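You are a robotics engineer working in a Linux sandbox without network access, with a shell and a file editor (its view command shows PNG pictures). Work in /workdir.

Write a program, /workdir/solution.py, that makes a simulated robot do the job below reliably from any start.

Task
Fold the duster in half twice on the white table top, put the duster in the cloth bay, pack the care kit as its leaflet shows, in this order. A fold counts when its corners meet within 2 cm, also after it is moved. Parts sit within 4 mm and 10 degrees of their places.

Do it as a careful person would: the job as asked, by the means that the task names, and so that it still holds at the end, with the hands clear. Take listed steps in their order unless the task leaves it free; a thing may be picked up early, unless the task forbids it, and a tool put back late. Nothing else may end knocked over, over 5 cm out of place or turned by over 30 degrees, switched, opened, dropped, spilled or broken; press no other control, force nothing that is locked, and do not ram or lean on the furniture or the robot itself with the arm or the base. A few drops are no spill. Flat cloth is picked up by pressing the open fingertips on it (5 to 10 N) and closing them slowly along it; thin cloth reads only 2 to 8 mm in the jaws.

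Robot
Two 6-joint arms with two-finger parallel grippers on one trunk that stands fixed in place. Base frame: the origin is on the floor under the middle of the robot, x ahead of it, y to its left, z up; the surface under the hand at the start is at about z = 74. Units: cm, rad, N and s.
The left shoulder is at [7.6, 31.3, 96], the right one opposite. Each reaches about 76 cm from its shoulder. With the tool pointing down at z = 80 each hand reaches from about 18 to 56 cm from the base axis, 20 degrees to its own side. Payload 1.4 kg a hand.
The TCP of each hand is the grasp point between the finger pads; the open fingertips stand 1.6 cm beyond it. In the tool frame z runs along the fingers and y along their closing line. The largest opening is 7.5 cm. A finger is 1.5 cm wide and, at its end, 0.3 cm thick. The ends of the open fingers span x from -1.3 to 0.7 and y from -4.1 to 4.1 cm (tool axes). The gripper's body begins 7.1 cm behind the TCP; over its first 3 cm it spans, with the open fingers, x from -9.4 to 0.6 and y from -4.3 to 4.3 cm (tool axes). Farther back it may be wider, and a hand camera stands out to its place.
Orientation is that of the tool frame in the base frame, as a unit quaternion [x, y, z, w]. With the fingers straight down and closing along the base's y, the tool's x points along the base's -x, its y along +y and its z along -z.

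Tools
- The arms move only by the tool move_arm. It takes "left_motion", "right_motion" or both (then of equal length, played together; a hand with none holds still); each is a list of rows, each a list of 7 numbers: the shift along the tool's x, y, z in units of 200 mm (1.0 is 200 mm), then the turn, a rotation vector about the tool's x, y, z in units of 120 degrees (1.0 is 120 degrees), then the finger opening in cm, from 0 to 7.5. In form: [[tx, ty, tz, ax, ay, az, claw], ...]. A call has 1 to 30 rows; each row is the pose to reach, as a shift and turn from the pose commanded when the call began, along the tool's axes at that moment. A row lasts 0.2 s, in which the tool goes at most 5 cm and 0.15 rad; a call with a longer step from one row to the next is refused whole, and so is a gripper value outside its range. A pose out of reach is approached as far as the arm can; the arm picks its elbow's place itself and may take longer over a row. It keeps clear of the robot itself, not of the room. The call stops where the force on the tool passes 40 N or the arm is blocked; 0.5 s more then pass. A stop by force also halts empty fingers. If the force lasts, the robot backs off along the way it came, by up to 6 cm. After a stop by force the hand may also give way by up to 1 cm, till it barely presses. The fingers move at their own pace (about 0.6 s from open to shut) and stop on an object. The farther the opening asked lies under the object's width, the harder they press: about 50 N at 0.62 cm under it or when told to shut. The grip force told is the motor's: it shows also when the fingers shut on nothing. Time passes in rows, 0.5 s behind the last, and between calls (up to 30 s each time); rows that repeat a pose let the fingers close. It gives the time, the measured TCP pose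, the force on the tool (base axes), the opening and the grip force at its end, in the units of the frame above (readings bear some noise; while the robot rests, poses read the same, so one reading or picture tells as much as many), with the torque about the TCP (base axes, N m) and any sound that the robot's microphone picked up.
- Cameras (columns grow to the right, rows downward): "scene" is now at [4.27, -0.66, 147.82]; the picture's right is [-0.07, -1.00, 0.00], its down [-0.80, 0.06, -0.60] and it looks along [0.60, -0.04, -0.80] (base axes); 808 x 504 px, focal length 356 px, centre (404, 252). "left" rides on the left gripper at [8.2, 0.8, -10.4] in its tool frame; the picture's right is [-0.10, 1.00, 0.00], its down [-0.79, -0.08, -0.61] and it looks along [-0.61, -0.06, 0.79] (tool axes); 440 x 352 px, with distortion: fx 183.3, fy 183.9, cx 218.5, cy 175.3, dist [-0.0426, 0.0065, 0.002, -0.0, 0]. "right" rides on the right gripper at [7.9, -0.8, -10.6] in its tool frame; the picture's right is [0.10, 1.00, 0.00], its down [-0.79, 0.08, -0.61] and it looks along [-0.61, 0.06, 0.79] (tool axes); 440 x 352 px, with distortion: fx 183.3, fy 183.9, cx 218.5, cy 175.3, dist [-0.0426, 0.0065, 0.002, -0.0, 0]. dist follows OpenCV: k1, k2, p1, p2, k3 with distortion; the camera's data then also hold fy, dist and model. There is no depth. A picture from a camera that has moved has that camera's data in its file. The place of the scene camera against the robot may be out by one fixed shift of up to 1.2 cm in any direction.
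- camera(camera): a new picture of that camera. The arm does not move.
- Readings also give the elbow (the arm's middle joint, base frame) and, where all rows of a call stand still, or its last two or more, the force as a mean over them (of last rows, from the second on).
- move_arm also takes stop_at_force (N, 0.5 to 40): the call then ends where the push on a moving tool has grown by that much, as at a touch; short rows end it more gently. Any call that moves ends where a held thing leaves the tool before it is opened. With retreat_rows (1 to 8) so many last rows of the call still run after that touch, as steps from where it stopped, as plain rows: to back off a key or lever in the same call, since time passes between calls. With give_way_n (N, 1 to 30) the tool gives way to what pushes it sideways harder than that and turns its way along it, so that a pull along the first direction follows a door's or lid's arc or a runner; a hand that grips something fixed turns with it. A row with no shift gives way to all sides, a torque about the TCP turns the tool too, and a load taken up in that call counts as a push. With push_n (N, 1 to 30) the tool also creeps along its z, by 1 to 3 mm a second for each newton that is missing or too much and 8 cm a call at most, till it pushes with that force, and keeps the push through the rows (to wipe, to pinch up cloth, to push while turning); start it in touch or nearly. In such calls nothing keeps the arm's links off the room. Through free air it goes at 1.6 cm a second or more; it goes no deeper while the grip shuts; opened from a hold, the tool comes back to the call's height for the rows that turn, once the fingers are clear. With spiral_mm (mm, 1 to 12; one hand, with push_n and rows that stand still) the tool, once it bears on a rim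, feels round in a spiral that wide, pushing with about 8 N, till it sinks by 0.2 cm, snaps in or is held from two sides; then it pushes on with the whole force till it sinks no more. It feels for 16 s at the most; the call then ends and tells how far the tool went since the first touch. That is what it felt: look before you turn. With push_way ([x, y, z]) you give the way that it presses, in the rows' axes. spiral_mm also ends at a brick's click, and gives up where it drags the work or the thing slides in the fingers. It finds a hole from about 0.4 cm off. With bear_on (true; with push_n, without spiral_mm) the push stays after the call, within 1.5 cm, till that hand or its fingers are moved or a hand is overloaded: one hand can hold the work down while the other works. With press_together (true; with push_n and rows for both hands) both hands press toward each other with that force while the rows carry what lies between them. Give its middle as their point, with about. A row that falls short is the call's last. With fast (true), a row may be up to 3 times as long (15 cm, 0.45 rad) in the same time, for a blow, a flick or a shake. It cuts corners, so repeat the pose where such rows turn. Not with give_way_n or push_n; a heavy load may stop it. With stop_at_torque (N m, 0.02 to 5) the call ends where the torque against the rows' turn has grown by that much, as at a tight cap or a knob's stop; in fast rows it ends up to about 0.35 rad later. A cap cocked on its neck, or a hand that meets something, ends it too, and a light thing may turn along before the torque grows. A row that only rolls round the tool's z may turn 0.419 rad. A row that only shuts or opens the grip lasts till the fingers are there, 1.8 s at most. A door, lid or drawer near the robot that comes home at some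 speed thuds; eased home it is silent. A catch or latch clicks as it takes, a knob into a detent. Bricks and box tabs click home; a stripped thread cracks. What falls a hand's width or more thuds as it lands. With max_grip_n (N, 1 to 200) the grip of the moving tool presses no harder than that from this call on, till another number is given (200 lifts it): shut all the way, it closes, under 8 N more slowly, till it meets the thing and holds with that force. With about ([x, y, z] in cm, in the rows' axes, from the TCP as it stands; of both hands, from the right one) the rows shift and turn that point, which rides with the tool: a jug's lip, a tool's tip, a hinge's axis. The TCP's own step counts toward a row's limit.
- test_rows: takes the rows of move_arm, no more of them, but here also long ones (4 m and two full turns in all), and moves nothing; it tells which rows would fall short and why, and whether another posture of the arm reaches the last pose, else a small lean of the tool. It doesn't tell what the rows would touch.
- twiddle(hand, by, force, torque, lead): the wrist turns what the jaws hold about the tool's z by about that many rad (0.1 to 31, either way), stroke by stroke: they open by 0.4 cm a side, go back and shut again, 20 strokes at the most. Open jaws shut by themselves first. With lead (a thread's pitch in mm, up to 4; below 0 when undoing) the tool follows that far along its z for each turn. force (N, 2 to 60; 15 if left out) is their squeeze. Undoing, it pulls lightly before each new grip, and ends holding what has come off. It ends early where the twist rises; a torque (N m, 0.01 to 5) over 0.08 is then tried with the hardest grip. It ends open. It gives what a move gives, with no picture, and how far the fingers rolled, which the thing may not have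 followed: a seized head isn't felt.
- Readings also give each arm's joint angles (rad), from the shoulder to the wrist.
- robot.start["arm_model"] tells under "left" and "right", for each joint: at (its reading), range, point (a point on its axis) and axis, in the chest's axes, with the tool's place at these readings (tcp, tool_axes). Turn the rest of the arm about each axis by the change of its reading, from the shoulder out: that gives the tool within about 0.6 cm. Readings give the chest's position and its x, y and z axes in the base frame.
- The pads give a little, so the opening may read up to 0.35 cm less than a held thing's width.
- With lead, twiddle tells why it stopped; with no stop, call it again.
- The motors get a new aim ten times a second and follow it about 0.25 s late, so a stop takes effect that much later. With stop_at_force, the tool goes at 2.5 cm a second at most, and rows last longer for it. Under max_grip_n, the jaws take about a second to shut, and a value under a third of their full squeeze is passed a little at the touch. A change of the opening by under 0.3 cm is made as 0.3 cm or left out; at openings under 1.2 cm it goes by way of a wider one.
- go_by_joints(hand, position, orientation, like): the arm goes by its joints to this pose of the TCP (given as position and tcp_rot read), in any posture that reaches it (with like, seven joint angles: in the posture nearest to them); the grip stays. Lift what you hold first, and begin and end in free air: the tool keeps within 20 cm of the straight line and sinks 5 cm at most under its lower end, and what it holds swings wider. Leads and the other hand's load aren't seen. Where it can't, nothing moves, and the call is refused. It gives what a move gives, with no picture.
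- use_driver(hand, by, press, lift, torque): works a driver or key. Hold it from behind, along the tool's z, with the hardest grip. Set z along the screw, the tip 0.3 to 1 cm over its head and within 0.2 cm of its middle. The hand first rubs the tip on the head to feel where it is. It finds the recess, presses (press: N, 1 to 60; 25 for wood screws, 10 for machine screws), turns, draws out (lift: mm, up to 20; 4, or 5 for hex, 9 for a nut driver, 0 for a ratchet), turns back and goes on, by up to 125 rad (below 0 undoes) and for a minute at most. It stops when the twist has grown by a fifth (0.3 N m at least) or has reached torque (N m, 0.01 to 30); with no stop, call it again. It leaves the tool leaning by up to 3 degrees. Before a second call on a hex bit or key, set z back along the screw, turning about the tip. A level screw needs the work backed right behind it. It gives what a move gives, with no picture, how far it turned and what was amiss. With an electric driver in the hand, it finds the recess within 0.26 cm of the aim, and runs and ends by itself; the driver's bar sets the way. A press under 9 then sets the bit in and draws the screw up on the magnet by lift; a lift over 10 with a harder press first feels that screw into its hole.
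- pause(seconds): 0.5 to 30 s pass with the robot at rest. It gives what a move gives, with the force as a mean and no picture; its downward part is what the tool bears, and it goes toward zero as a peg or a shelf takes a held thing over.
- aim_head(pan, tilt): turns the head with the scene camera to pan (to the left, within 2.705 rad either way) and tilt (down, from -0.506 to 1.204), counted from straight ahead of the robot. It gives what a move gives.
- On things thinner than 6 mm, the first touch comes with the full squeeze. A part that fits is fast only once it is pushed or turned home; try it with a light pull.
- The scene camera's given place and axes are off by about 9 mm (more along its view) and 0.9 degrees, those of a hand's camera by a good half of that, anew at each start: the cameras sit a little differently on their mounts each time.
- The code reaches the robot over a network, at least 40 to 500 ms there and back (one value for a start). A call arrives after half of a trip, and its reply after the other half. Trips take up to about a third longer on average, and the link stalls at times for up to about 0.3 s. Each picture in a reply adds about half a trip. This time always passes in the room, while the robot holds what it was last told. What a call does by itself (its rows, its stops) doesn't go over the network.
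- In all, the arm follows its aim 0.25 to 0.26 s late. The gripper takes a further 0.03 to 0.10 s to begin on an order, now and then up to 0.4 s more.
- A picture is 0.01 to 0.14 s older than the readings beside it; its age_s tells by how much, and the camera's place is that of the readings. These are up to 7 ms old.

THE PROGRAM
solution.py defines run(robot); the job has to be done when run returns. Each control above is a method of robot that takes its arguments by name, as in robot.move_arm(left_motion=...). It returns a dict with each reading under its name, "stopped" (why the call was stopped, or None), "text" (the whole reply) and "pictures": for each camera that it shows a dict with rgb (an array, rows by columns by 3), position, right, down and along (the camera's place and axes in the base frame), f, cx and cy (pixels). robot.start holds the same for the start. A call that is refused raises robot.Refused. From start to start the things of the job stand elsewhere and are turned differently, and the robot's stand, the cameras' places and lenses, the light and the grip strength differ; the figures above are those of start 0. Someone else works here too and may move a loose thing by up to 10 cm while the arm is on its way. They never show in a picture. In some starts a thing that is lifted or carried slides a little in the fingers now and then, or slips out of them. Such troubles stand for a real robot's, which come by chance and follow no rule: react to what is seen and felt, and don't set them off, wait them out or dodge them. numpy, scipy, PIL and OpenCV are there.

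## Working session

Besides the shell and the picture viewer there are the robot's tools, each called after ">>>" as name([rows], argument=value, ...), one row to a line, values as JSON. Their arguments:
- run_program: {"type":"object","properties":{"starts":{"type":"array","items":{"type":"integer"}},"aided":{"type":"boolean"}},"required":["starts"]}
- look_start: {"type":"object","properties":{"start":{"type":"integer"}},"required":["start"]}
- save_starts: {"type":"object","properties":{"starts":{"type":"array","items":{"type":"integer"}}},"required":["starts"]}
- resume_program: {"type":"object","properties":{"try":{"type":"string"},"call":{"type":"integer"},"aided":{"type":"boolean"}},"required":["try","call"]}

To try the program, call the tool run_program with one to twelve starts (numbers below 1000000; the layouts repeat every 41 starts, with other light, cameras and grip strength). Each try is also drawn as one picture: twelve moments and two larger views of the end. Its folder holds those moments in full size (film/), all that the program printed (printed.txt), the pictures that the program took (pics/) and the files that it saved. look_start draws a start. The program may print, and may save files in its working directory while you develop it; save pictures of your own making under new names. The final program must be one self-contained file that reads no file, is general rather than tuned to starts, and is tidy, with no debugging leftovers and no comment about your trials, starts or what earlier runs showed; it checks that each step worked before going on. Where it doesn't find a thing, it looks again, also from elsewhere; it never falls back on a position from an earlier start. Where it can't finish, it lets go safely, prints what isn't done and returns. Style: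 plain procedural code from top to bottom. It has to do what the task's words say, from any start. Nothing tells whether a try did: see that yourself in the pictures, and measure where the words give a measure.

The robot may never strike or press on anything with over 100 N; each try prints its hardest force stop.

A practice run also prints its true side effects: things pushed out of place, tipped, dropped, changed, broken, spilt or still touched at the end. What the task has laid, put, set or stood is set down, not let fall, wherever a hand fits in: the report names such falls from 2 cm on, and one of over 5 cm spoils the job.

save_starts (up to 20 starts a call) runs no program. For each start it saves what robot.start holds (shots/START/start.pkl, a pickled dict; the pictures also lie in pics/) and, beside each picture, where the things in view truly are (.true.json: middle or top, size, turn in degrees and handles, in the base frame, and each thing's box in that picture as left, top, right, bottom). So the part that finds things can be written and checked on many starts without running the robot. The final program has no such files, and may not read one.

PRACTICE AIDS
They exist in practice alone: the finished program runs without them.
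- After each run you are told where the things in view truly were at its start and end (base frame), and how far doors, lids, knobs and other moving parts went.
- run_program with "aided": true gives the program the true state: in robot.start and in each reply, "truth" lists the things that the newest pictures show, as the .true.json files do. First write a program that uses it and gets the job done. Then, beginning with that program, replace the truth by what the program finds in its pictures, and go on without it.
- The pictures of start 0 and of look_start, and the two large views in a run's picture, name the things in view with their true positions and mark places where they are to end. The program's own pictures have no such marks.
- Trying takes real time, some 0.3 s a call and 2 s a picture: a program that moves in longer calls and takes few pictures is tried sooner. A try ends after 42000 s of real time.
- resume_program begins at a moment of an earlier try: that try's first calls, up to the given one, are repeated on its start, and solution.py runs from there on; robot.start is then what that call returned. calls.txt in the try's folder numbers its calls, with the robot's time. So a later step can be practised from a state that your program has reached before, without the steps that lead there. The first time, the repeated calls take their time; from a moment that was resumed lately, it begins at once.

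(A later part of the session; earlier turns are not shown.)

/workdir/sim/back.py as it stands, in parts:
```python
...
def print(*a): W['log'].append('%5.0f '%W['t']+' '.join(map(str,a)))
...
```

```bash
cd /workdir; cat dev/a_core.py; cat dev/dbg2.py dev/dbg3.py
```

```text
"""Folds the duster twice, puts it in the cloth bay and packs the care kit."""
import math
import re

import cv2
import numpy as np
from scipy.optimize import linear_sum_assignment
from scipy.spatial import cKDTree
from scipy.spatial.transform import Rotation

# Lengths are in cm and angles in rad. Poses are (position, axes) in the base frame, corrected by the calibration.
TABLE_Z = 74.0
OPEN = 7.5
UP = np.array([0.0, 0.0, 1.0])
SIDE = {"left": 1.0, "right": -1.0}
TIP = np.array([0.0, 0.0, 1.6])
FINGERS_DOWN = np.diag([-1.0, 1.0, -1.0])

# The arms' build: a yaw joint on a column, three pitch joints, a side joint and a roll joint.
# The columns stand on a plate, given by its front left top corner.
BASE = {"left": np.array([6.0, 30.0, 96.0]), "right": np.array([6.0, -30.0, 96.0])}
PLATE = np.array([16.3, 46.0, 86.0])
WRIST_IN_TOOL = np.array([-4.4, 0.0, -16.64])
UPPER, FORE, WRIST_LINK, SHOULDER_OUT, FORE_BEND = 26.4, 25.22, 7.39, 2.0, 0.2404
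LOW = np.array([-2.58, -1.53, 0.55, -1.535, -1.535, -2.059])
HIGH = np.array([2.58, 2.05, 3.054, 1.535, 1.535, 2.059])

S = {}


class Failed(Exception):
    """A step could not be done."""


# ---------------------------------------------------------------- geometry

def rot(v):
    return cv2.Rodrigues(np.array(v, float))[0]


def rotvec(m):
    return Rotation.from_matrix(m).as_rotvec()


def norm(v):
    return float(np.linalg.norm(v))


def unit(v):
    v = np.asarray(v, float)
    return v / (np.linalg.norm(v, axis=-1, keepdims=True) + 1e-12)


def wrap(angle, period=2 * math.pi):
    return (angle + period / 2) % period - period / 2


def at(xy, z):
    return np.array([xy[0], xy[1], z], float)


def heading(angle):
    return np.array([math.cos(angle), math.sin(angle)])


def angle_of(v):
    return math.atan2(v[1], v[0])


def left_of(v):
    return np.array([-v[1], v[0]])


def chain(a, b):
    return a[0] + a[1] @ b[0], a[1] @ b[1]


def inverse(a):
    return -a[1].T @ a[0], a[1].T


def raised(pose, height):
    return pose[0] + UP * height, pose[1]


def turned(pose, angle):
    return pose[0], pose[1] @ rot([0, 0, angle])


def nudged(pose, change):
    return pose[0] + change[:3], rot(change[3:6]) @ pose[1]


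def robust_fit(errors, x, spread, scales):
    """Finds the x near zero (within about spread) that makes most of the errors small; scales narrow down."""
    x, spread = np.array(x, float), np.asarray(spread, float)
    for scale in scales:
        error = errors(x)
        slope = np.stack([(errors(x + 1e-5 * step) - error) / 1e-5 for step in np.eye(len(x))], 1)
        change = np.zeros(len(x))
        for _ in range(6):
            weighted = slope.T / (scale ** 2 + (error + slope @ change) ** 2)
            change = -np.linalg.solve(weighted @ slope + np.diag(spread ** -2), weighted @ error + x / spread ** 2)
        x += change
    return x


# ---------------------------------------------------------------- the arms' kinematics

def tool(yaw=0.0, pitch=0.0, roll=0.0):
    """Fingers down, then leaning towards the heading yaw by pitch; they close across that heading."""
    return rot([0, 0, yaw]) @ rot([0, -pitch, 0]) @ rot([roll, 0, 0]) @ FINGERS_DOWN


def bearing(hand, p):
    return angle_of(np.asarray(p, float)[:2] - BASE[hand][:2])


def wrist_axes(angles):
    return rot([0, angles[0] - math.pi, 0]) @ rot([angles[1], 0, 0]) @ FINGERS_DOWN @ rot([0, 0, angles[2]])


def wrist_angles(hand, p, R):
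    local = rot([0, 0, -bearing(hand, p + R @ WRIST_IN_TOOL)]) @ R
    z = local[:, 2]
    link = unit([z[0], 0, z[2]])
    x = np.array([link[2], 0, -link[0]])
    return np.array([math.atan2(link[0], link[2]) % (2 * math.pi), math.asin(np.clip(z[1], -1, 1)),
                     math.atan2(np.cross(x, local[:, 0]) @ z, x @ local[:, 0])])


def wrist_pose(hand, p, angles):
    local = wrist_axes(angles)
    across = -(local @ WRIST_IN_TOOL)[1] / max(norm((p - BASE[hand])[:2]), 1e-6)
    return rot([0, 0, bearing(hand, p) - math.asin(np.clip(across, -1, 1))]) @ local


def joints_for(hand, p, R):
    w = p + R @ WRIST_IN_TOOL - BASE[hand]
    aim, side, roll = wrist_angles(hand, p, R)
    out = norm(w[:2]) - WRIST_LINK * math.sin(aim) - SHOULDER_OUT
    high = w[2] - WRIST_LINK * math.cos(aim)
    bend = math.acos(np.clip((out ** 2 + high ** 2 - UPPER ** 2 - FORE ** 2) / (2 * UPPER * FORE), -1, 1))
    shoulder = math.atan2(out, high) - math.atan2(FORE * math.sin(bend), UPPER + FORE * math.cos(bend))
    elbow = bend + FORE_BEND
    return np.array([angle_of(w), shoulder, elbow, wrap(aim - shoulder - elbow), side, roll])


def pose_for(hand, q):
    links = ((UPPER, q[1]), (FORE, q[1] + q[2] - FORE_BEND), (WRIST_LINK, q[1] + q[2] + q[3]))
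    wrist = [SHOULDER_OUT + sum(size * math.sin(a) for size, a in links), 0,
             sum(size * math.cos(a) for size, a in links)]
    turn = rot([0, 0, q[0]])
    R = turn @ wrist_axes([q[1] + q[2] + q[3], q[4], q[5]])
    return BASE[hand] + turn @ wrist - R @ WRIST_IN_TOOL, R


def true_pose(hand, read):
    """Where the tool really is when the motors read this pose."""
    fix = S["fix"][hand]
    return chain(chain(fix["base"], pose_for(hand, joints_for(hand, *read) + fix["joints"])), fix["tool"])


def motor_joints(hand, p, R):
    fix = S["fix"][hand]
    return joints_for(hand, *chain(chain(inverse(fix["base"]), (p, R)), inverse(fix["tool"]))) - fix["joints"]


def margin(hand, p, R, joints=slice(6)):
    """How far the nearest joint is from its limit at this pose; below zero it is out of reach."""
    q = motor_joints(hand, p, R)
    return float(np.minimum(q - LOW, HIGH - q)[joints].min())


# ---------------------------------------------------------------- moving

def note(reply):
    S["last"] = reply
    for hand in SIDE:
        S["read"][hand] = (np.array(reply[hand + "_position"], float),
                           Rotation.from_quat(reply[hand + "_tcp_rot"]).as_matrix())
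        S["pose"][hand] = true_pose(hand, S["read"][hand])
    return reply


def resync(*hands):
    """Takes the pose that a hand has reached as the one commanded."""
    for hand in hands:
        S["sent"][hand], S["aim"][hand] = S["read"][hand], S["pose"][hand]


def gap(hand):
    return S["last"][hand + "_finger_gap"]


def row_of(step, opening):
    return [float(v) for v in (*step[0] / 20, *rotvec(step[1]) / math.radians(120), opening)]


def play(frames, **options):
    """Runs rows given as {hand: (position, axes, opening)}; tells whether all of them ran in full."""
    for first in range(0, len(frames), 30):
        chunk = frames[first:first + 30]
        motions, sent = {}, {}
        for hand in chunk[0]:
            motions[hand + "_motion"] = []
            for p, R, opening in (frame[hand] for frame in chunk):
                sent[hand] = pose_for(hand, motor_joints(hand, p, R))
                motions[hand + "_motion"].append(row_of(chain(inverse(S["sent"][hand]), sent[hand]), opening))
        reply = note(S["robot"].move_arm(**motions, **options))
        whole = not reply["stopped"] and "hand out of reach" not in reply["text"]
        for hand, (p, R, opening) in chunk[-1].items():
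            S["grip"][hand], S["sent"][hand], S["aim"][hand] = opening, sent[hand], (p, R)
            if not whole or "push_n" in options or norm(p - S["pose"][hand][0]) > 6:
                resync(hand)
        if not whole:
            print("   PLAY", reply["stopped"], [l for l in reply["text"].split("\n") if "out of reach" in l])  # DEV
            return False
    return True


def rows_through(frames, step=4.6):
    """Fills in rows between frames so that no hand passes the limits of a row."""
    last = {hand: S["aim"][hand] for hand in frames[0]}
    rows = []
    for frame in frames:
        turns = {hand: rotvec(last[hand][1].T @ frame[hand][1]) for hand in frame}
        count = max(1, *(math.ceil(max(norm(frame[hand][0] - last[hand][0]) / step, norm(turns[hand]) / 0.135))
                         for hand in frame))
        for share in np.arange(1, count + 1) / count:
            rows.append({hand: (last[hand][0] + (p - last[hand][0]) * share,
                                last[hand][1] @ rot(turns[hand] * share), opening)
                         for hand, (p, _, opening) in frame.items()})
        last = {hand: frame[hand][:2] for hand in frame}
    return rows


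def reachable_pose(hand, p, angles):
    """The pose with these wrist angles, the fingers leaning outwards as much as the reach needs."""
    for lean in np.arange(0, 1.5, 0.015):
        R = wrist_pose(hand, p, angles - [lean, 0, 0])
        if margin(hand, p, R, slice(1, 4)) > 0.04:
            return R
    return wrist_pose(hand, p, angles)


def frames_along(ways, step=4.0):
    """Frames that take each hand through its list of (position, axes); the hands pass their way points together."""
    last = {hand: (S["aim"][hand][0], wrist_angles(hand, *S["aim"][hand])) for hand in ways}
    frames = []
    for goals in zip(*ways.values()):
        goals = {hand: (p, wrist_angles(hand, p, R)) for hand, (p, R) in zip(ways, goals)}
        count = max(1, *(math.ceil(max(norm(p - last[hand][0]) / step, np.abs(a - last[hand][1]).max() / 0.115))
                         for hand, (p, a) in goals.items()))
        for share in np.arange(1, count + 1) / count:
            frame = {}
            for hand, (p, angles) in goals.items():
                p0, angles0 = last[hand]
                between = p0 + (p - p0) * share
                frame[hand] = (between, reachable_pose(hand, between, angles0 + (angles - angles0) * share),
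                               S["grip"][hand])
            frames.append(frame)
        last = goals
    return frames


def travel(ways, step=4.0, **options):
    return play(rows_through(frames_along(ways, step)), **options)


def accepted(ways):
    """Asks the robot whether the hands could take the last two poses of their ways without meeting the robot itself."""
    motions = {hand + "_motion": [row_of(chain(inverse(S["sent"][hand]), pose_for(hand, motor_joints(hand, *pose))),
                                         S["grip"][hand]) for pose in way] for hand, way in ways.items()}
    short = " ".join(re.findall(r"fall short: row ([\d, ]+)", S["robot"].test_rows(**motions)["text"]))
    return all(int(row) < len(way) - 1 for row in re.findall(r"\d+", short) for way in ways.values())


def has_room(hand, pose, spare=0.7):
    """Whether the hand keeps clear of the robot's own body at this pose, with some room to spare."""
    p, R = pose
    return p[0] > 30 or p[2] > 98 and abs(p[1]) > 50 or accepted({hand: [(p + [10, 0, 8], R), (p + [0, 0, 3], R), (p - [spare, 0, 0], R)]})


def with_room(hand, pose):
    """The same pose, moved as far ahead as it takes to clear the robot's own body."""
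    return next(moved for moved in ((pose[0] + [ahead, 0, 0], pose[1]) for ahead in range(0, 32, 2))
                if has_room(hand, moved))


def straight(hand, p, R=None, step=3.0, rest=0, **options):
    """Moves in a straight line without changing the lean for the sake of reach."""
    frame = {hand: (np.asarray(p, float), S["aim"][hand][1] if R is None else R, S["grip"][hand])}
    return play(rows_through([frame], step) + [frame] * rest, **options)


def set_grip(hands, openings, **options):
    return play([{hand: (*S["aim"][hand], opening) for hand in hands} for opening in openings], **options)


def park(*hands):
    """Lifts the hands and takes them to the sides, out of the scene camera's way."""
    ways = {}
    for hand in hands:
        p, R = S["aim"][hand]
        rest = (np.array([22.0, 52.0 * SIDE[hand], 100.0]), tool(0.9 * SIDE[hand], 0.1))
        if norm(p - rest[0]) > 3:
            up = with_room(hand, (at(p, max(p[2], 94.0)), R))
            ways[hand] = [up, (np.array([max(up[0][0], 30.0), up[0][1], up[0][2]]), R) if abs(p[1]) < 44 else up, rest]
    if ways and not travel(ways):
        for hand, way in ways.items():
            if not travel({hand: [(S["aim"][hand][0] + [6, 0, 3], S["aim"][hand][1]), way[-1]]}):
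                regain_posture(hand, way[-1])


def regain_posture(hand, pose):
    """Takes an arm that is stuck, as with its elbow bent the wrong way, to this pose by its joints."""
    q = motor_joints(hand, *pose)
    p, R = pose_for(hand, q)
    try:
        note(S["robot"].go_by_joints(hand=hand, position=p.tolist(), like=np.insert(q, 2, 0.0).tolist(),
                                     orientation=Rotation.from_matrix(R).as_quat().tolist()))
    except S["robot"].Refused as refusal:
        print("The arm cannot be moved by its joints:", refusal)
    resync(hand)


# ---------------------------------------------------------------- cameras

def camera_of(shot):
    axes = np.array([shot["right"], shot["down"], shot["along"]], float).T
    return {"pose": (np.array(shot["position"], float), Rotation.from_matrix(axes).as_matrix()),
            "f": np.array([shot["f"], shot.get("fy", shot["f"])], float),
            "c": np.array([shot["cx"], shot["cy"]], float),
            "dist": np.array(shot.get("dist", np.zeros(5)), float), "rgb": np.asarray(shot["rgb"], np.uint8)}


def raw_picture(name):
    reply = S["robot"].camera(camera=name)
    S["truth"] = {t["name"]: t for t in reply.get("truth", [])}  # DEV
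    return dict(camera_of(reply["pictures"][name]), name=name, gap=gap(name) if name in SIDE else None)


def calibrated(cam):
    """The same picture with the camera's true pose; of a hand's camera also with the tool's pose at that moment."""
    fix = S["fix"][cam["name"]]
    if cam["name"] == "scene":
        return dict(cam, pose=nudged(cam["pose"], fix))
    held_at = true_pose(cam["name"], chain(cam["pose"], inverse(fix["told mount"])))
    return dict(cam, pose=chain(held_at, fix["mount"]), tool=held_at)


def picture(name):
    return calibrated(raw_picture(name))


def distort(xy, k):
    x, y = xy[..., 0], xy[..., 1]
    r2 = np.minimum(x * x + y * y, 3.5)
    radial = 1 + r2 * (k[0] + r2 * (k[1] + r2 * k[4]))
    return np.stack([x * radial + 2 * k[2] * x * y + k[3] * (r2 + 2 * x * x),
                     y * radial + k[2] * (r2 + 2 * y * y) + 2 * k[3] * x * y], -1)


def project(cam, points):
    q = (np.asarray(points, float) - cam["pose"][0]) @ cam["pose"][1]
    return distort(q[..., :2] / np.maximum(q[..., 2:], 0.01), cam["dist"]) * cam["f"] + cam["c"]


def sights(cam, pixels):
    """The unit rays through these pixels in the camera's own axes."""
    seen = (np.asarray(pixels, float) - cam["c"]) / cam["f"]
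    xy = seen.copy()
    for _ in range(8):
        xy += seen - distort(xy, cam["dist"])
    return unit(np.concatenate([xy, np.ones_like(xy[..., :1])], -1))


def on_plane(cam, pixels, z):
    p, R = cam["pose"]
    rays = sights(cam, pixels) @ R.T
    return p + rays * ((z - p[2]) / np.minimum(rays[..., 2], -1e-3))[..., None]


def sample(image, pixels, outside=None):
    """The image's values at these pixels; beyond its border outside, or else the border's."""
    pixels = np.clip(pixels, -1e4, 1e4).astype(np.float32)
    flat = pixels.reshape(-1, 2)
    padded = np.zeros((-(-len(flat) // 256) * 256, 2), np.float32)
    padded[:len(flat)] = flat
    border = cv2.BORDER_REPLICATE if outside is None else cv2.BORDER_CONSTANT
    values = cv2.remap(image, padded.reshape(-1, 256, 2), None, cv2.INTER_LINEAR, borderMode=border,
                       borderValue=[outside or 0] * 4)
    return values.reshape(-1, *image.shape[2:])[:len(flat)].reshape(pixels.shape[:-1] + image.shape[2:])


import pickle, builtins
_LOGF=open('log.txt','w')
def print(*a):
    builtins.print('%6.1f'%S.get('last',{}).get('time',0),*a,file=_LOGF); _LOGF.flush()
np.set_printoptions(suppress=True,precision=2,linewidth=200)
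d=math.radians
_N=[0]
TN={'pot':'touch up pot','tin':'green beeswax tin','bottle':'worktop oil bottle','cork':'cork block',**{c:c+' filler stick' for c in ("black", "brown", "yellow", "white")}}
def tr():
    t=S.get('truth',{}).get('duster')
    return t and (t['own_corners'],t['lies_open'],t['top_z'])
def keep(cam,tag,pts=(),shapes=(),k=1):
    _N[0]+=1
    im=cv2.resize(cam['rgb'][:,:,::-1],None,fx=k,fy=k,interpolation=cv2.INTER_CUBIC).copy()
    for p in pts:
        u=(project(cam,p)+.5)*k-.5; cv2.drawMarker(im,(int(round(u[0])),int(round(u[1]))),(255,0,0),cv2.MARKER_CROSS,9,1)
    for sh,pose in shapes:
        _,px,_,ok=edges_seen(sh,cam,pose[0][None],pose[1])
        for u in (px[ok]+.5)*k-.5: cv2.circle(im,(int(round(u[0])),int(round(u[1]))),0,(255,255,0),-1)
    cv2.imwrite(f's{_N[0]:03d}_{tag}.png',im if cam['name']=='scene' else im[::-1,::-1])
def snap(name='scene',tag=''):
    c=picture(name); keep(c,name+tag); print('snap',_N[0],name,tag,tr()); return c
def st(h,tag=''):
    l=S['last']; print(tag,h,'p',S['pose'][h][0],'aim',S['aim'][h][0],'F',l[h+'_ft_force'],'T',l[h+'_wrist_torque'],'gap',l[h+'_finger_gap'],l[h+'_gripper_force'],l['stopped'])
def top(tag='',cam=None,pts=(),k=7,c=None):
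    cam=cam or picture('scene'); _N[0]+=1
    c=c if c is not None else S['zone']['middle']
    x1,y1=c[0]+25,c[1]+25
    X,Y=np.meshgrid(x1-np.arange(50*k)/k,y1-np.arange(50*k)/k,indexing='ij')
    im=sample(cam['rgb'],project(cam,np.stack([X,Y,0*X+74.2],-1)))[:,:,::-1].copy()
    t=S['truth'].get('duster')
    if t:
        for i,q in enumerate(t['own_corners']): cv2.putText(im,str(i),(int((y1-q[1])*k)-4,int((x1-q[0])*k)+4),0,0.5,(255,0,0),1)
    for q in pts: cv2.drawMarker(im,(int((y1-q[1])*k),int((x1-q[0])*k)),(0,160,0),cv2.MARKER_CROSS,9,1)
    cv2.imwrite(f's{_N[0]:03d}_{tag}.png',im)
    print('top',_N[0],tag,tr())
    return cam
def dist():
    if not tr(): return
    C=np.array(tr()[0]); print('   dist',[round(norm(C[i]-C[j]),1) for i,j in((0,1),(1,2),(2,3),(3,0),(0,2),(1,3))])
def dump(tag):
    pickle.dump({k:v for k,v in S.items() if k not in('robot','last')},open(f'state_{tag}.pkl','wb'))

def top(tag='',cam=None,outline=None,k=6,c=None,pts=()):
    cam=cam or picture('scene'); _N[0]+=1
    c=c if c is not None else S['zone']+[14,0]
    x1,y1=c[0]+24,c[1]+25
    X,Y=np.meshgrid(x1-np.arange(48*k)/k,y1-np.arange(50*k)/k,indexing='ij')
    im=sample(cam['rgb'],project(cam,np.stack([X,Y,0*X+74.2],-1)))[:,:,::-1].copy()
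    px=lambda q:(int((y1-q[1])*k),int((x1-q[0])*k))
    t=S['truth'].get('duster'); off=gauge()
    if t:
        for i,q in enumerate(t['own_corners']):
            u=px(np.array(q[:2])+off); cv2.putText(im,str(i),(u[0]-4,u[1]+4),0,0.45,(255,0,0),1)
    if outline is not None:
        for q in corners_of(outline):
            if q['flaw']<1.5: cv2.line(im,px(q['tip']-q['inward']*2.5),px(q['tip']-q['inward']*1),(0,160,0) if q['flaw']<1 else (0,0,255),2)
    for q in pts: cv2.drawMarker(im,px(q),(0,160,0),cv2.MARKER_CROSS,9,1)
    cv2.imwrite(f's{_N[0]:03d}_T{tag}.png',im)
    print('top',_N[0],tag,tr(),'area',outline is not None and round(area_of(outline)), dists())
    return cam
def gauge():
    t=S['truth'].get('care kit caddy')
    if t and 'gauge' not in S: S['gauge']=S['caddy'][0][:2]-t['centre'][:2]
    return S.get('gauge',np.zeros(2))
def dists():
    if not tr(): return
    C=np.array(tr()[0]); return [round(norm(C[i]-C[j]),1) for i,j in((0,1),(1,2),(2,3),(3,0),(0,2),(1,3))]
def near_corner(p):
    if not tr(): return
    E=np.array(tr()[0])[:,:2]+gauge()-p; i=int(np.linalg.norm(E,axis=1).argmin()); return i,E[i].round(1)
def resume(robot,run,tag):
    begin(robot); keepers={k:S[k] for k in('robot','last')}
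    S.update(pickle.load(open(f'/workdir/runs/{run}/state_{tag}.pkl','rb'))); S.update(keepers); note(robot.start)
def mark(tag):
    note(S['robot'].pause(seconds=0.5)); dump(tag); print('MARK',tag)
def watch(hand, tag):
    keep(look(hand), hand + '_' + tag.replace(' ', '')); print(tag, tr(), dists(), gap(hand), 'tip', tip_of(hand))
def pairs(ahead):
    if not tr(): return
    C=np.array(tr()[0]); A=np.array([[*ahead,0],[*left_of(ahead),0],[0,0,1]]); m=C.mean(0); m[2]=74
    return 'in frame', ((C-m)@A.T).round(1).tolist()
def variant():
    import os
    for k in range(1000):
        try: os.mkdir(f'/tmp/variant/{k}'); return k
        except FileExistsError: pass
def set_layers(outline):
    if not tr(): return
    C=np.array(tr()[0]); o=np.argsort(C[:,0]); far,near=list(o[2:]),list(o[:2])
    mate={f:next((n for n in near if (n-f)%2),near[0]) for f in far}
    far.sort(key=lambda f:C[f,2]+C[mate[f],2])
    S['layers']=[far[0],far[1],mate[far[1]],mate[far[0]]]
def layers(ahead):
    if not tr() or 'layers' not in S: return
    S['truth']={t['name']:t for t in S['last'].get('truth',[])} if S['last'].get('truth') and 0 else S['truth']
    C=np.array(tr()[0])[S['layers']]; A=np.array([[*ahead,0],[*left_of(ahead),0],[0,0,1]])
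    return ' '.join('(%.1f %.1f %.1f)'%tuple(v) for v in ((C-at(C[0],74))@A.T)[1:])+' max %.1f'%max(dists())
def sample_view(view,tag,ahead):
    _N[0]+=1
    pickle.dump(dict(view={k:view[k] for k in('pose','f','c','dist','rgb','name','gap','tool')},truth=tr(),gauge=gauge(),
        S={k:v for k,v in S.items() if k in('fix','own gripper','caddy','table','parts','layers','open corner','zone','far')}),open(f'v{_N[0]:03d}_{tag}.pkl','wb'))
    keep(view,tag); print(tag.upper(),layers(ahead))
```

```bash
cd /workdir; cat dev/st.py dev/sel.py dev/lg.sh dev/mk.sh; python3 dev/st.py '076_start*' | cut -c1-220
```

```text
"""st.py run_glob: one line per spreading step"""
import sys,glob,re
for d in sorted(glob.glob('/workdir/runs/'+sys.argv[1])):
    L=open(d+'/log.txt').read().split('\n'); print('==',d.split('/')[-1]); cur=None
    for l in L:
        m=re.search(r'top (\d+) loop .*?\]\], ([\d.]+), ([\d.]+)\) area (\d+) \[(.*)\]',l)
        if m:
            if cur: print(cur,'-> %s open %s'%(m[1],m[2]))
            cur='%6s'%l.split()[0]
        elif cur:
            if re.search(r' (TURN|ENDS|TRAIL|EDGE|LOST|STRIP|PACKET|BAY|REJECTED)',l): cur+=' '+re.sub(r'\[.*','',l[7:])[:60].strip()
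            m=re.search(r'pinch (\w)\w+ .*gap ([\d.]+) \((\d), array\(\[(.*?)\]',l)
            if m:
                x,y=map(float,m[4].split(',')); cur+=' |%s %s c%s %.0f'%(m[1],m[2],m[3],(x*x+y*y)**.5)
            if 'PLAY' in l and 'left the tool' not in l and not cur.endswith('!'): cur+=' '+('arm' if 'other arm' in l else 'body' if 'body' in l else '?')+'!'
            m=re.search(r'taut at ([\d.]+)',l)
            if m: cur+=' taut '+m[1]
"""sel.py regex size run_dir...: montage of the debug pictures whose names match; one row per run."""
import sys,glob,cv2,numpy as np,os,re
rx,H=re.compile(sys.argv[1]),int(sys.argv[2]); rows=[]
for a in sys.argv[3:]:
    d,*r=a.split(':'); lo,hi=map(int,r) if r else (0,999)
    for dd in sorted(glob.glob('/workdir/runs/'+d)):
        cur=[]
        for f in sorted(glob.glob(dd+'/s[0-9]*.png')):
            b=os.path.basename(f)
            if not (lo<=int(b[1:4])<=hi and rx.search(b)): continue
            im=cv2.imread(f)
            if im.shape[:2]==(352,440) and not os.environ.get('FULL'): im=im[70:330,80:360]
            im=cv2.resize(im,(im.shape[1]*H//im.shape[0],H),interpolation=cv2.INTER_AREA)
            cv2.putText(im,('' if cur else dd.split('start')[-1]+': ')+b[1:-4].lstrip('0'),(2,12),0,0.42,(0,0,255),1)
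            if cur and sum(c.shape[1] for c in cur)+im.shape[1]>int(os.environ.get('W',2000)): rows.append(np.hstack(cur)); cur=[]
            cur.append(im)
        if cur: rows.append(np.hstack(cur))
W=max(r.shape[1] for r in rows)
cv2.imwrite('/tmp/m.png',np.vstack([np.pad(r,((0,0),(0,W-r.shape[1]),(0,0))) for r in rows]))
#!/bin/bash
# lg.sh run_glob [keep regex] [width]: compact log
cd /workdir; for d in runs/$1; do echo "== $d"; grep -E "${2:-.}" $d/log.txt | sed 's/array//g; s/np.float64//g; s/, /,/g; s/  */ /g' | cut -c1-${3:-170}; done
#!/bin/bash
cd /workdir/dev; cat a_core.py b_cal.py c_see.py d_parts.py e_cloth.py dbg2.py dbg3.py "$@" > ../solution.py; python3 -m pyflakes ../solution.py 2>/dev/null | grep -v redefinition | head; python3 -c "import ast;ast.parse(open('../solution.py').read())"
== 076_start12
 207.4 TURN 25.6 left 1 3 False |l 0.2 c3 3 |r 0.65 c0 5 -> 16 open 0.26
 259.9 TURN 24.4 left -1 0 False |l 0.2 c3 4 |r 0.31 c1 4 arm! -> 22 open 0.33
 315.7 ENDS 16.7 |l 0.29 c3 3 |r 0.22 c1 1 taut 29.7 -> 24 open 0.28
 380.3 TURN 24.1 left 1 2 False |l 0.23 c2 2 |r 0.23 c1 7 -> 30 open 0.31
 437.1 ENDS 15.7 |l 0.22 c2 2 |r 0.79 c3 3 arm! taut 21.7 -> 32 open 0.21
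 498.6 TRAIL |l 0.34 c1 2 -> 34 open 0.32
 539.7 TURN 26.9 right -1 1 False |r 0.2 c3 4 |l 0.56 c1 1 body! -> 40 open 0.38
== 076_start13
 131.8 TURN 24.0 left 1 2 False |l 0.21 c3 3 |r 0.35 c2 5 -> 16 open 0.27
 172.3 TURN 13.4 left 1 3 False |l 0.32 c3 4 |r 0.49 c0 4 -> 22 open 0.41
 219.6 TURN 26.6 left -1 0 True |l 0.21 c2 4 |r 0.32 c0 1 arm! -> 28 open 0.33
 270.4 ENDS 18.5 |l 0.21 c2 4 |r 0.28 c0 4 taut 30.8 -> 30 open 0.47
 317.2 TURN 27.3 left 1 2 False |l 0.14 c3 4 |r 0.21 c0 3 -> 36 open 0.57
 363.4 TURN 32.9 right -1 3 False |r 0.17 c2 4 |l 0.24 c3 3 -> 42 open 0.72
 403.2 EDGE 6 False False |l 0.17 c2 4 |r 0.17 c1 4 taut 24.2 -> 45 open 0.98
 448.2 EDGE 6 True True |l 0.21 c3 13 |r 0.17 c0 14 body! -> 54 open 0.5
== 076_start14
 110.4 TURN 20.1 left 1 1 False |l 0.3 c3 4 |r 0.33 c1 2 body! -> 12 open 0.28
 161.9 TURN 21.4 left 1 2 True |l 0.26 c3 4 |r 0.33 c1 6 -> 18 open 0.24
 217.3 TURN 22.3 left 1 3 False |l 0.18 c3 4 |r 0.3 c1 5 -> 24 open 0.4
 256.4 TURN 20.6 right -1 0 False arm! LOST 5.03 5.29 -> 26 open 0.4
 276.0 ENDS 11.1 |l 0.18 c2 4 |r 0.18 c1 3 arm! taut 16.2 -> 28 open 0.65
 326.5 TURN 24.1 left -1 2 False |l 0.18 c2 6 |r 0.26 c1 4 arm! -> 34 open 0.29
 369.9 ENDS 19.7 |l 0.22 c2 2 |r 0.26 c1 7 taut 25.6 -> 36 open 0.71
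 418.2 EDGE 8 False False |l 0.18 c3 4 |r 0.18 c0 4 taut 24.1 -> 39 open 0.85
 461.0 EDGE 8 True True |l 0.18 c2 13 |r 0.18 c0 9 -> 48 open 0.5
== 076_start15
 172.2 ENDS 14.8 |l 0.27 c3 2 |r 0.22 c1 3 taut 25.1 -> 14 open 0.35
 224.4 TURN 27.0 right -1 1 False |r 0.38 c0 3 |l 0.41 c2 2 body! -> 20 open 0.35
 266.2 TURN 26.1 right 1 2 True |r 0.17 c1 4 |l 0.31 c3 2 arm! -> 26 open 0.35
 313.6 EDGE 3 False False TURN 27.8 right -1 3 False |r 0.21 c0 2 |l 0.22 c2 12 -> 32 open 0.39
 359.9 TURN 26.8 right 1 0 False |r 0.2 c0 5 |l 0.25 c2 8 arm! -> 38 open 0.34
 402.4 TRAIL |l 0.27 c1 1 -> 40 open 0.27
 442.5 ENDS 12.2 |l 0.29 c0 5 |r 0.2 c2 3 taut 22.5 -> 42 open 0.35
 487.5 ENDS 14.9 |l 0.27 c0 2 |r 0.18 c1 2 taut 21.5 -> 44 open 0.45
== 076_start16
 212.7 TURN 22.9 left 1 3 False |l 0.19 c3 5 |r 0.32 c2 5 -> 20 open 0.35
 261.4 TURN 25.2 left -1 0 False |l 0.35 c2 4 |r 0.26 c1 4 arm! -> 26 open 0.35
 308.4 TURN 24.8 left 1 1 True |l 0.29 c2 7 |r 0.19 c3 7 body! -> 32 open 0.33
 356.0 TURN 25.2 left -1 2 False LOST 5.28 5.25 -> 35 open 0.33
 384.4 TURN 25.1 left -1 3 False LOST 5.18 5.15 -> 38 open 0.33
 412.5 TURN 25.1 left -1 0 False |l 0.19 c2 3 |r 0.19 c0 1 arm! -> 44 open 0.82
 467.7 ENDS 19.5 |l 0.19 c3 2 |r 0.16 c1 3 taut 33.2 -> 46 open 0.58
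 513.3 EDGE 9 False False ENDS 21.1 |l 0.26 c3 1 |r 0.19 c2 3 taut 18.7 -> 48 open 0.63
== 076_start17
 139.3 TURN 22.4 right -1 1 False |r 0.24 c1 3 |l 0.27 c3 5 -> 14 open 0.32
 187.2 TURN 27.2 right 1 2 False |r 0.19 c0 4 |l 0.77 c3 8 arm! -> 20 open 0.31
 233.1 TRAIL |r 0.24 c0 4 -> 22 open 0.31
 273.7 TURN 25.4 left -1 0 False |l 0.27 c2 2 |r 0.17 c3 6 arm! -> 28 open 0.36
 319.6 ENDS 12.7 |l 0.24 c1 7 |r 0.24 c0 4 taut 27.8 -> 30 open 0.65
 374.9 ENDS 21.8 |l 0.19 c2 2 |r 0.2 c1 1 taut 25.3 -> 32 open 0.85
 422.4 EDGE 6 False False |l 0.2 c3 3 |r 0.2 c0 3 taut 24.3 -> 35 open 0.82
 469.2 ENDS 28.5 |l 0.2 c2 3 |r 0.19 c1 1 taut 24.2 -> 37 open 0.98
== 076_start18
 119.5 TURN 20.5 right 1 1 False |r 0.2 c1 4 |l 0.25 c3 8 -> 14 open 0.48
 163.4 TURN 30.7 left -1 2 False arm! |l 0.22 c0 4 |r 0.27 c3 3 arm! -> 20 open 0.41
 209.3 TURN 32.8 left -1 3 False |l 0.2 c1 4 |r 0.2 c3 3 ?! -> 26 open 0.7
 251.0 TURN 34.5 right -1 0 False |r 0.2 c0 4 |l 0.2 c1 8 -> 32 open 0.58
 296.3 TURN 29.4 left 1 1 False |l 0.17 c3 4 |r 0.23 c0 4 -> 38 open 0.68
 336.2 EDGE 5 False False |l 0.2 c2 4 |r 0.17 c3 3 taut 24.6 -> 41 open 0.97
 379.8 EDGE 5 True True |l 0.2 c1 14 |r 0.21 c0 14 -> 50 open 0.52
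 431.2 STRIP (-0.9 0.4 0.5) (-29.9 0.6 0.3) (-29.0 0.6 0.1) max 29. |l 0.18 c3 3 |r 1.1 c3 13 -> 64 open 0.27
== 076_start2
  90.8 TURN 22.3 left 1 1 False |l 0.22 c3 3 |r 0.22 c1 4 -> 12 open 0.37
 140.3 ENDS 10.6 |l 0.17 c0 5 |r 0.2 c1 2 taut 20.4 -> 14 open 0.72
 207.9 ENDS 26.3 |l 0.2 c3 1 |r 0.22 c0 2 taut 23.6 -> 16 open 0.69
 255.6 TURN 34.2 left 1 0 False |l 0.21 c2 4 |r 0.2 c1 6 -> 22 open 0.57
 294.4 TURN 32.4 right -1 1 False |r 0.15 c3 4 |l 0.2 c2 6 -> 28 open 0.75
 332.7 EDGE 5 False False |l 0.17 c3 4 |r 0.18 c0 4 taut 24.3 -> 31 open 0.97
 373.6 TURN 30.4 left 1 2 False |l 0.18 c2 4 |r 0.2 c1 9 -> 37 open 0.79
 417.4 TURN 25.8 right -1 3 False |r 0.15 c3 2 |l 0.22 c2 3 -> 43 open 0.81
== 076_start4
 189.2 ENDS 11.5 |l 0.24 c3 3 |r 0.24 c1 4 taut 21.5 -> 14 open 0.25
 272.7 TURN 18.9 left -1 3 False LOST 5.16 5.24 -> 17 open 0.25
 296.9 TURN 16.1 left -1 0 False |l 0.2 c3 5 |r 0.24 c0 5 arm! -> 23 open 0.21
 341.0 TRAIL |l 0.56 c3 5 -> 25 open 0.41
 394.8 ENDS 22.9 |l 0.24 c3 3 |r 0.16 c1 3 taut 35.8 -> 27 open 0.46
 443.6 TURN 33.9 left 1 3 False |l 0.2 c2 0 |r 0.24 c1 10 -> 33 open 0.58
 484.4 TURN 22.8 left 1 0 False |l 0.16 c0 4 |r 0.28 c1 6 -> 39 open 0.44
== 076_start6
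 162.1 ENDS 9.8 |l 0.25 c3 3 |r 0.38 c1 3 arm! taut 21.2 -> 10 open 0.3
 211.6 TURN 16.1 right 1 3 False |r 0.7 c0 5 |l 0.23 c3 7 -> 16 open 0.54
 257.5 TURN 30.1 left 1 0 True |l 0.2 c0 4 |r 0.23 c1 3 -> 22 open 0.44
 314.5 TURN 27.9 right -1 1 False |r 0.2 c3 3 |l 0.25 c0 3 -> 28 open 0.69
 361.2 TURN 32.4 right 1 2 False |r 0.2 c2 4 |l 0.18 c1 5 arm! -> 34 open 0.29
 407.6 TURN 23.6 right -1 3 False |r 0.18 c3 7 |l 0.9 c0 4 -> 40 open 0.4
 451.8 TURN 30.5 right 1 0 False |r 0.18 c3 4 |l 0.25 c1 2 arm! -> 46 open 0.34
 494.7 ENDS 17.2 |l 0.22 c0 8 |r 0.25 c2 3 arm! taut 22.5 -> 48 open 0.25
== 076_start7
 193.9 ENDS 12.8 |l 1.19 c3 2 |r 0.66 c1 4 taut 25.4 -> 12 open 0.38
 247.8 TURN 30.8 right -1 3 False |r 0.17 c0 4 |l 0.2 c3 7 -> 18 open 0.68
 286.8 EDGE 2 False False TURN 28.7 right 1 0 False |r 0.17 c1 4 |l 0.2 c2 9 arm! -> 24 open 0.3
 326.0 TURN 31.9 right 1 1 False |r 0.2 c1 3 |l 0.26 c3 3 -> 30 open 0.35
 367.9 TRAIL |r 0.3 c1 6 -> 32 open 0.32
 419.8 ENDS 15.4 |l 0.2 c2 1 |r 0.2 c0 2 taut 20.7 -> 34 open 0.58
 475.3 TURN 29.9 left 1 0 False |l 0.3 c2 4 |r 0.0 c1 2 |r 0.17 c1 2 -> 40 open 0.63
 531.8 ENDS 13.9 |l 0.3 c2 3 |r 0.26 c3 5 taut 14.0 -> 42 open 0.38
== 076_start9
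 188.2 TRAIL |l 0.25 c3 3 ?! -> 14 open 0.36
 228.7 ENDS 17.0 |l 0.18 c3 1 |r 0.18 c1 4 taut 33.1 -> 16 open 0.58
 278.5 EDGE 2 False False |l 0.2 c3 3 |r 0.23 c0 4 taut 23.9 -> 19 open 0.81
 322.6 EDGE 2 True True |l 0.22 c3 5 |r 0.2 c0 9 -> 28 open 0.49
 390.0 STRIP (-0.4 4.0 0.1) (-29.4 2.2 1.2) (-28.8 0.8 0.1) max 29. |l 0.25 c2 3 |r 0.2 c2 10 -> 42 open 0.25
 453.9 REJECTED 2 TRAIL |r 0.31 c1 14 -> 44 open 0.2
 497.3 ENDS 8.0 |l 0.25 c3 3 |r 0.32 c1 11 taut 14.0 -> 46 open 0.24
```

```bash
cd /workdir; W=2000 python3 dev/sel.py '.' 200 '076_start9:16:28' '076_start13:42:54' '076_start14:36:48' '076_start18:38:50'; python3 -c "
import cv2; print(cv2.imread('/tmp/m.png').shape)"
```

```text
(1600, 1921, 3)
```

View /tmp/m.png

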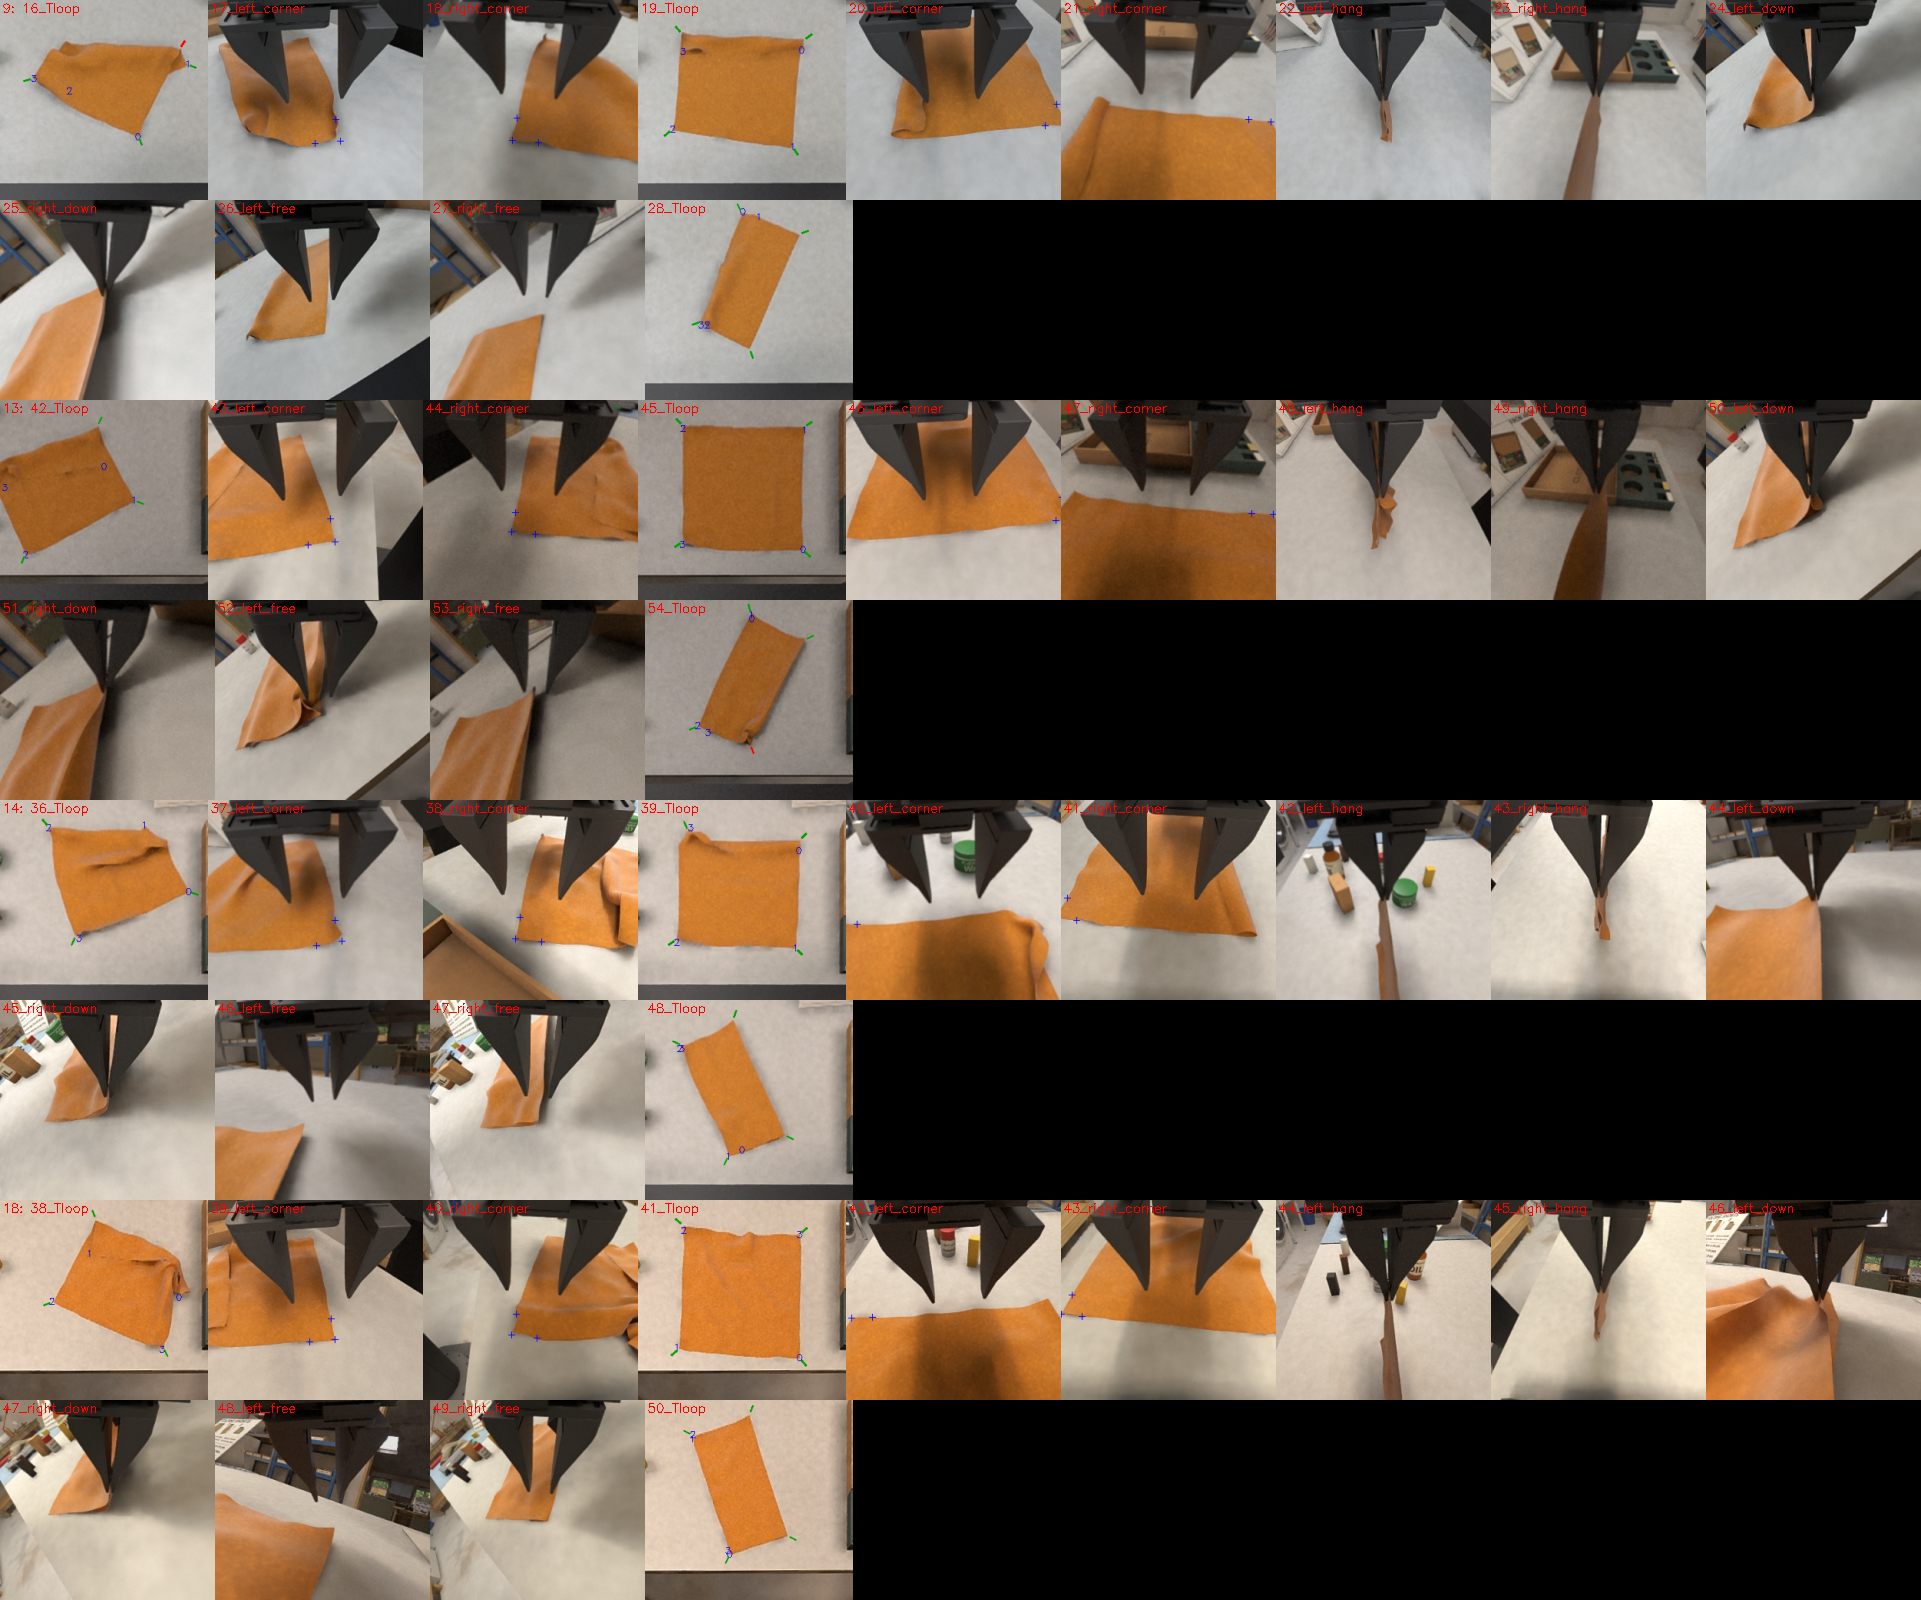

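```bash
cd /workdir; for s in 9 13 14 18; do echo "== $s"; awk '/MARK flat/{f=1} f{print} /is_strip/{if(f) exit}' runs/076_start$s/log.txt | grep -E "corner |pinch|hang|free|PLAY|span|zone" | sed 's/array//g; s/np.float64//g; s/, /,/g; s/  */ /g' | awk '!/hang|free/ || !(seen[$2]++)' | cut -c1-210; grep -h zone runs/076_start$s/log.txt | head -1; done
```

```text
== 9
 332.8 corner left 0.82 [31.96 9.54] [0.1 0.5] 0.00 (2,([-0.2,-0.3]))
 332.8 corner right 0.82 [ 27.79 -18.88] [0.4 0. ] 0.00 (1,([-0.4,-0.1]))
 361.2 pinch left [46.28 7.16] down [-0.24 0.19 -0.11] got [ 0.1 0.13 -0.09] gap 0.22 (3,([ 5.1,-0.5]))
 361.2 pinch right [ 42.68 -18.09] down [-0.07 -0.07 -0.09] got [ 0.37 0.15 -0.1 ] gap 0.2 (0,([ 8.8,-3.1]))
 363.9 span 25.51 25.45 [[-1.9,0.8,-1.2],[-2.4,-0.2,-1.2]]
 364.8 span 26.21 25.86 [[2.9,-1.7,0.4],[0.7,0.6,1.1]]
 365.7 span 26.91 26.49 [[4.0,-2.2,1.2],[1.1,1.3,0.0]]
 366.8 span 27.61 27.14 [[1.8,-2.0,0.0],[0.9,0.7,0.3]]
 367.8 span 28.31 27.30 [[0.9,-1.6,-0.1],[0.5,-0.2,0.7]]
 367.8 hang ([[43.0,-20.8,77.2],[41.9,-20.7,76.7],[45.5,8.3,77.4],[46.1,8.2,78.2]],0.08,92.0) [1.2,29.2,1.0,29.2,29.2,29.2] 0.22 tip [46.57 7.99 90.2 ]
 382.6 free ([[59.6,-5.6,74.1],[58.4,-9.4,74.1],[32.4,2.9,74.1],[32.3,4.4,75.2]],0.49,76.5) [4.0,28.8,1.9,29.1,28.5,29.5] 2.02 tip [26.97 -8.98 79.95]
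  45.4 zone [25. -7.] [ 51.78 -16.81]
== 13
 457.1 corner left 0.76 [29.2 8.78] [-2.1 0. ] 0.24 (3,([1.1,0.3]))
 457.1 corner right 0.82 [ 27.17 -19.8 ] [ 0.1 -0.1] 0.00 (0,([-0.1,-0. ]))
 470.3 pinch left [41.5 6.99] down [-0.18 0.25 -0.18] got [ 0.1 0.11 -0.19] gap 0.21 (3,([-12.7, 1.7]))
 470.3 pinch right [ 41.65 -17.93] down [-0.16 0.02 -0.02] got [ 0.1 0.2 -0.02] gap 0.17 (0,([-13.8, -2. ]))
 472.5 span 24.92 24.80 [[1.7,-1.4,-0.4],[0.5,-0.2,-0.6]]
 473.3 span 25.62 25.17 [[-0.7,1.0,-0.7],[0.7,0.8,-0.1]]
 474.1 span 26.32 25.45 [[1.3,-3.0,0.4],[0.6,1.7,-0.1]]
 474.1 hang ([[41.8,-18.5,77.2],[44.0,-19.5,77.3],[43.1,9.4,77.0],[40.6,8.8,79.5]],0.12,91.6) [2.4,28.9,3.6,27.4,27.9,28.6] 0.21 tip [41.57 7.28 89.38]
 486.6 PLAY None ["left hand out of reach,approached as far as the arm can: row 8 (row 8: the arm would meet the robot's body; short by 0.7 cm and 0.0 rad)"]
 486.6 free ([[58.3,-5.8,74.1],[59.2,-5.7,75.4],[32.6,7.1,74.1],[31.0,4.6,74.1]],0.5,76.6) [1.6,29.5,3.0,29.2,28.8,30.1] 1.99 tip [29.08 -6.36 76.05]
  39.0 zone [25.   -5.27] [56.05 -6.77]
== 14
 470.1 corner left 0.77 [29.76 15.95] [-1.5 0.6] 0.00 (2,([ 0.4,-0.4]))
 470.1 corner right 0.82 [ 27.72 -12.45] [0. 0.] 0.00 (1,([-0.2,-0. ]))
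 485.8 pinch left [42.64 14.57] down [-0.15 0.1 0.02] got [ 0.12 -0.18 0. ] gap 0.18 (2,([-13.1, 1.4]))
 485.8 pinch right [ 42.18 -11.26] down [-0.16 -0.2 -0.03] got [ 0.24 -0.15 -0.03] gap 0.18 (0,([ 9.3,-1.3]))
 488.0 span 25.83 25.62 [[0.7,-0.3,-1.2],[-1.2,-1.2,-0.8]]
 488.8 span 26.53 25.98 [[0.2,-1.0,-0.2],[0.8,0.3,-0.2]]
 489.6 span 27.23 26.58 [[1.6,-0.4,0.0],[0.8,1.0,0.3]]
 490.4 span 27.93 27.29 [[1.2,-1.1,-0.1],[2.1,0.8,-0.3]]
 491.2 span 28.63 27.48 [[1.3,-2.7,-0.2],[1.9,0.9,0.1]]
 491.2 hang ([[43.9,-13.4,77.4],[42.3,-13.0,76.6],[41.2,15.6,76.8],[42.7,15.0,76.8]],0.09,91.2) [1.8,28.6,1.6,28.4,29.1,28.0] 0.18 tip [42.91 15.46 89.66]
 504.6 free ([[26.8,1.5,74.1],[25.4,4.9,74.1],[51.1,16.5,75.6],[51.1,16.1,74.1]],0.5,75.9) [3.7,28.2,1.6,28.3,28.6,28.0] 1.96 tip [58.31 2.11 79.19]
  39.5 zone [25.    0.36] [51.05 -1.14]
== 18
 389.1 corner left 0.80 [36.41 14.79] [0. 0.9] 0.00 (1,([ 0.2,-0.2]))
 389.1 corner right 0.82 [ 34.18 -13.94] [ 0.1 -0.1] 0.06 (0,([-0.1, 0.1]))
 404.2 pinch left [50.73 13.34] down [-0.17 0.09 -0.01] got [ 0.04 -0.1 -0.03] gap 0.2 (1,([-13.4, 1.9]))
 404.2 pinch right [ 48.7 -12.35] down [-0.04 -0.15 0.07] got [ 0.06 -0.15 0.06] gap 0.21 (0,([-13.5, -1. ]))
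 406.8 span 25.77 25.58 [[-2.5,1.3,-1.4],[0.1,0.1,-1.3]]
 407.8 span 26.47 26.07 [[-0.9,-0.1,-0.1],[-2.4,-0.6,-0.6]]
 408.7 span 27.17 26.69 [[2.7,-1.1,0.7],[3.2,2.1,0.3]]
 409.6 span 27.87 27.20 [[1.7,-1.6,0.7],[1.9,1.0,-0.3]]
 410.5 span 28.57 27.31 [[4.0,-2.9,1.3],[2.5,2.2,1.2]]
 410.5 hang ([[48.0,-14.5,76.7],[50.0,14.8,77.1],[52.0,15.1,77.0],[48.4,-13.8,76.7]],0.08,91.4) [29.4,2.0,29.1,0.8,29.9,28.6] 0.2 tip [50.95 14.09 89.85]
 424.8 free ([[34.6,4.7,74.3],[62.2,13.6,74.5],[63.2,13.5,74.1],[35.5,5.0,74.1]],0.52,75.4) [29.0,1.1,29.0,1.0,29.9,28.1] 2.02 tip [67.43 1.68 78.2 ]
  43.6 zone [34.08 -0.2 ] [67.08 -1.7 ]
```

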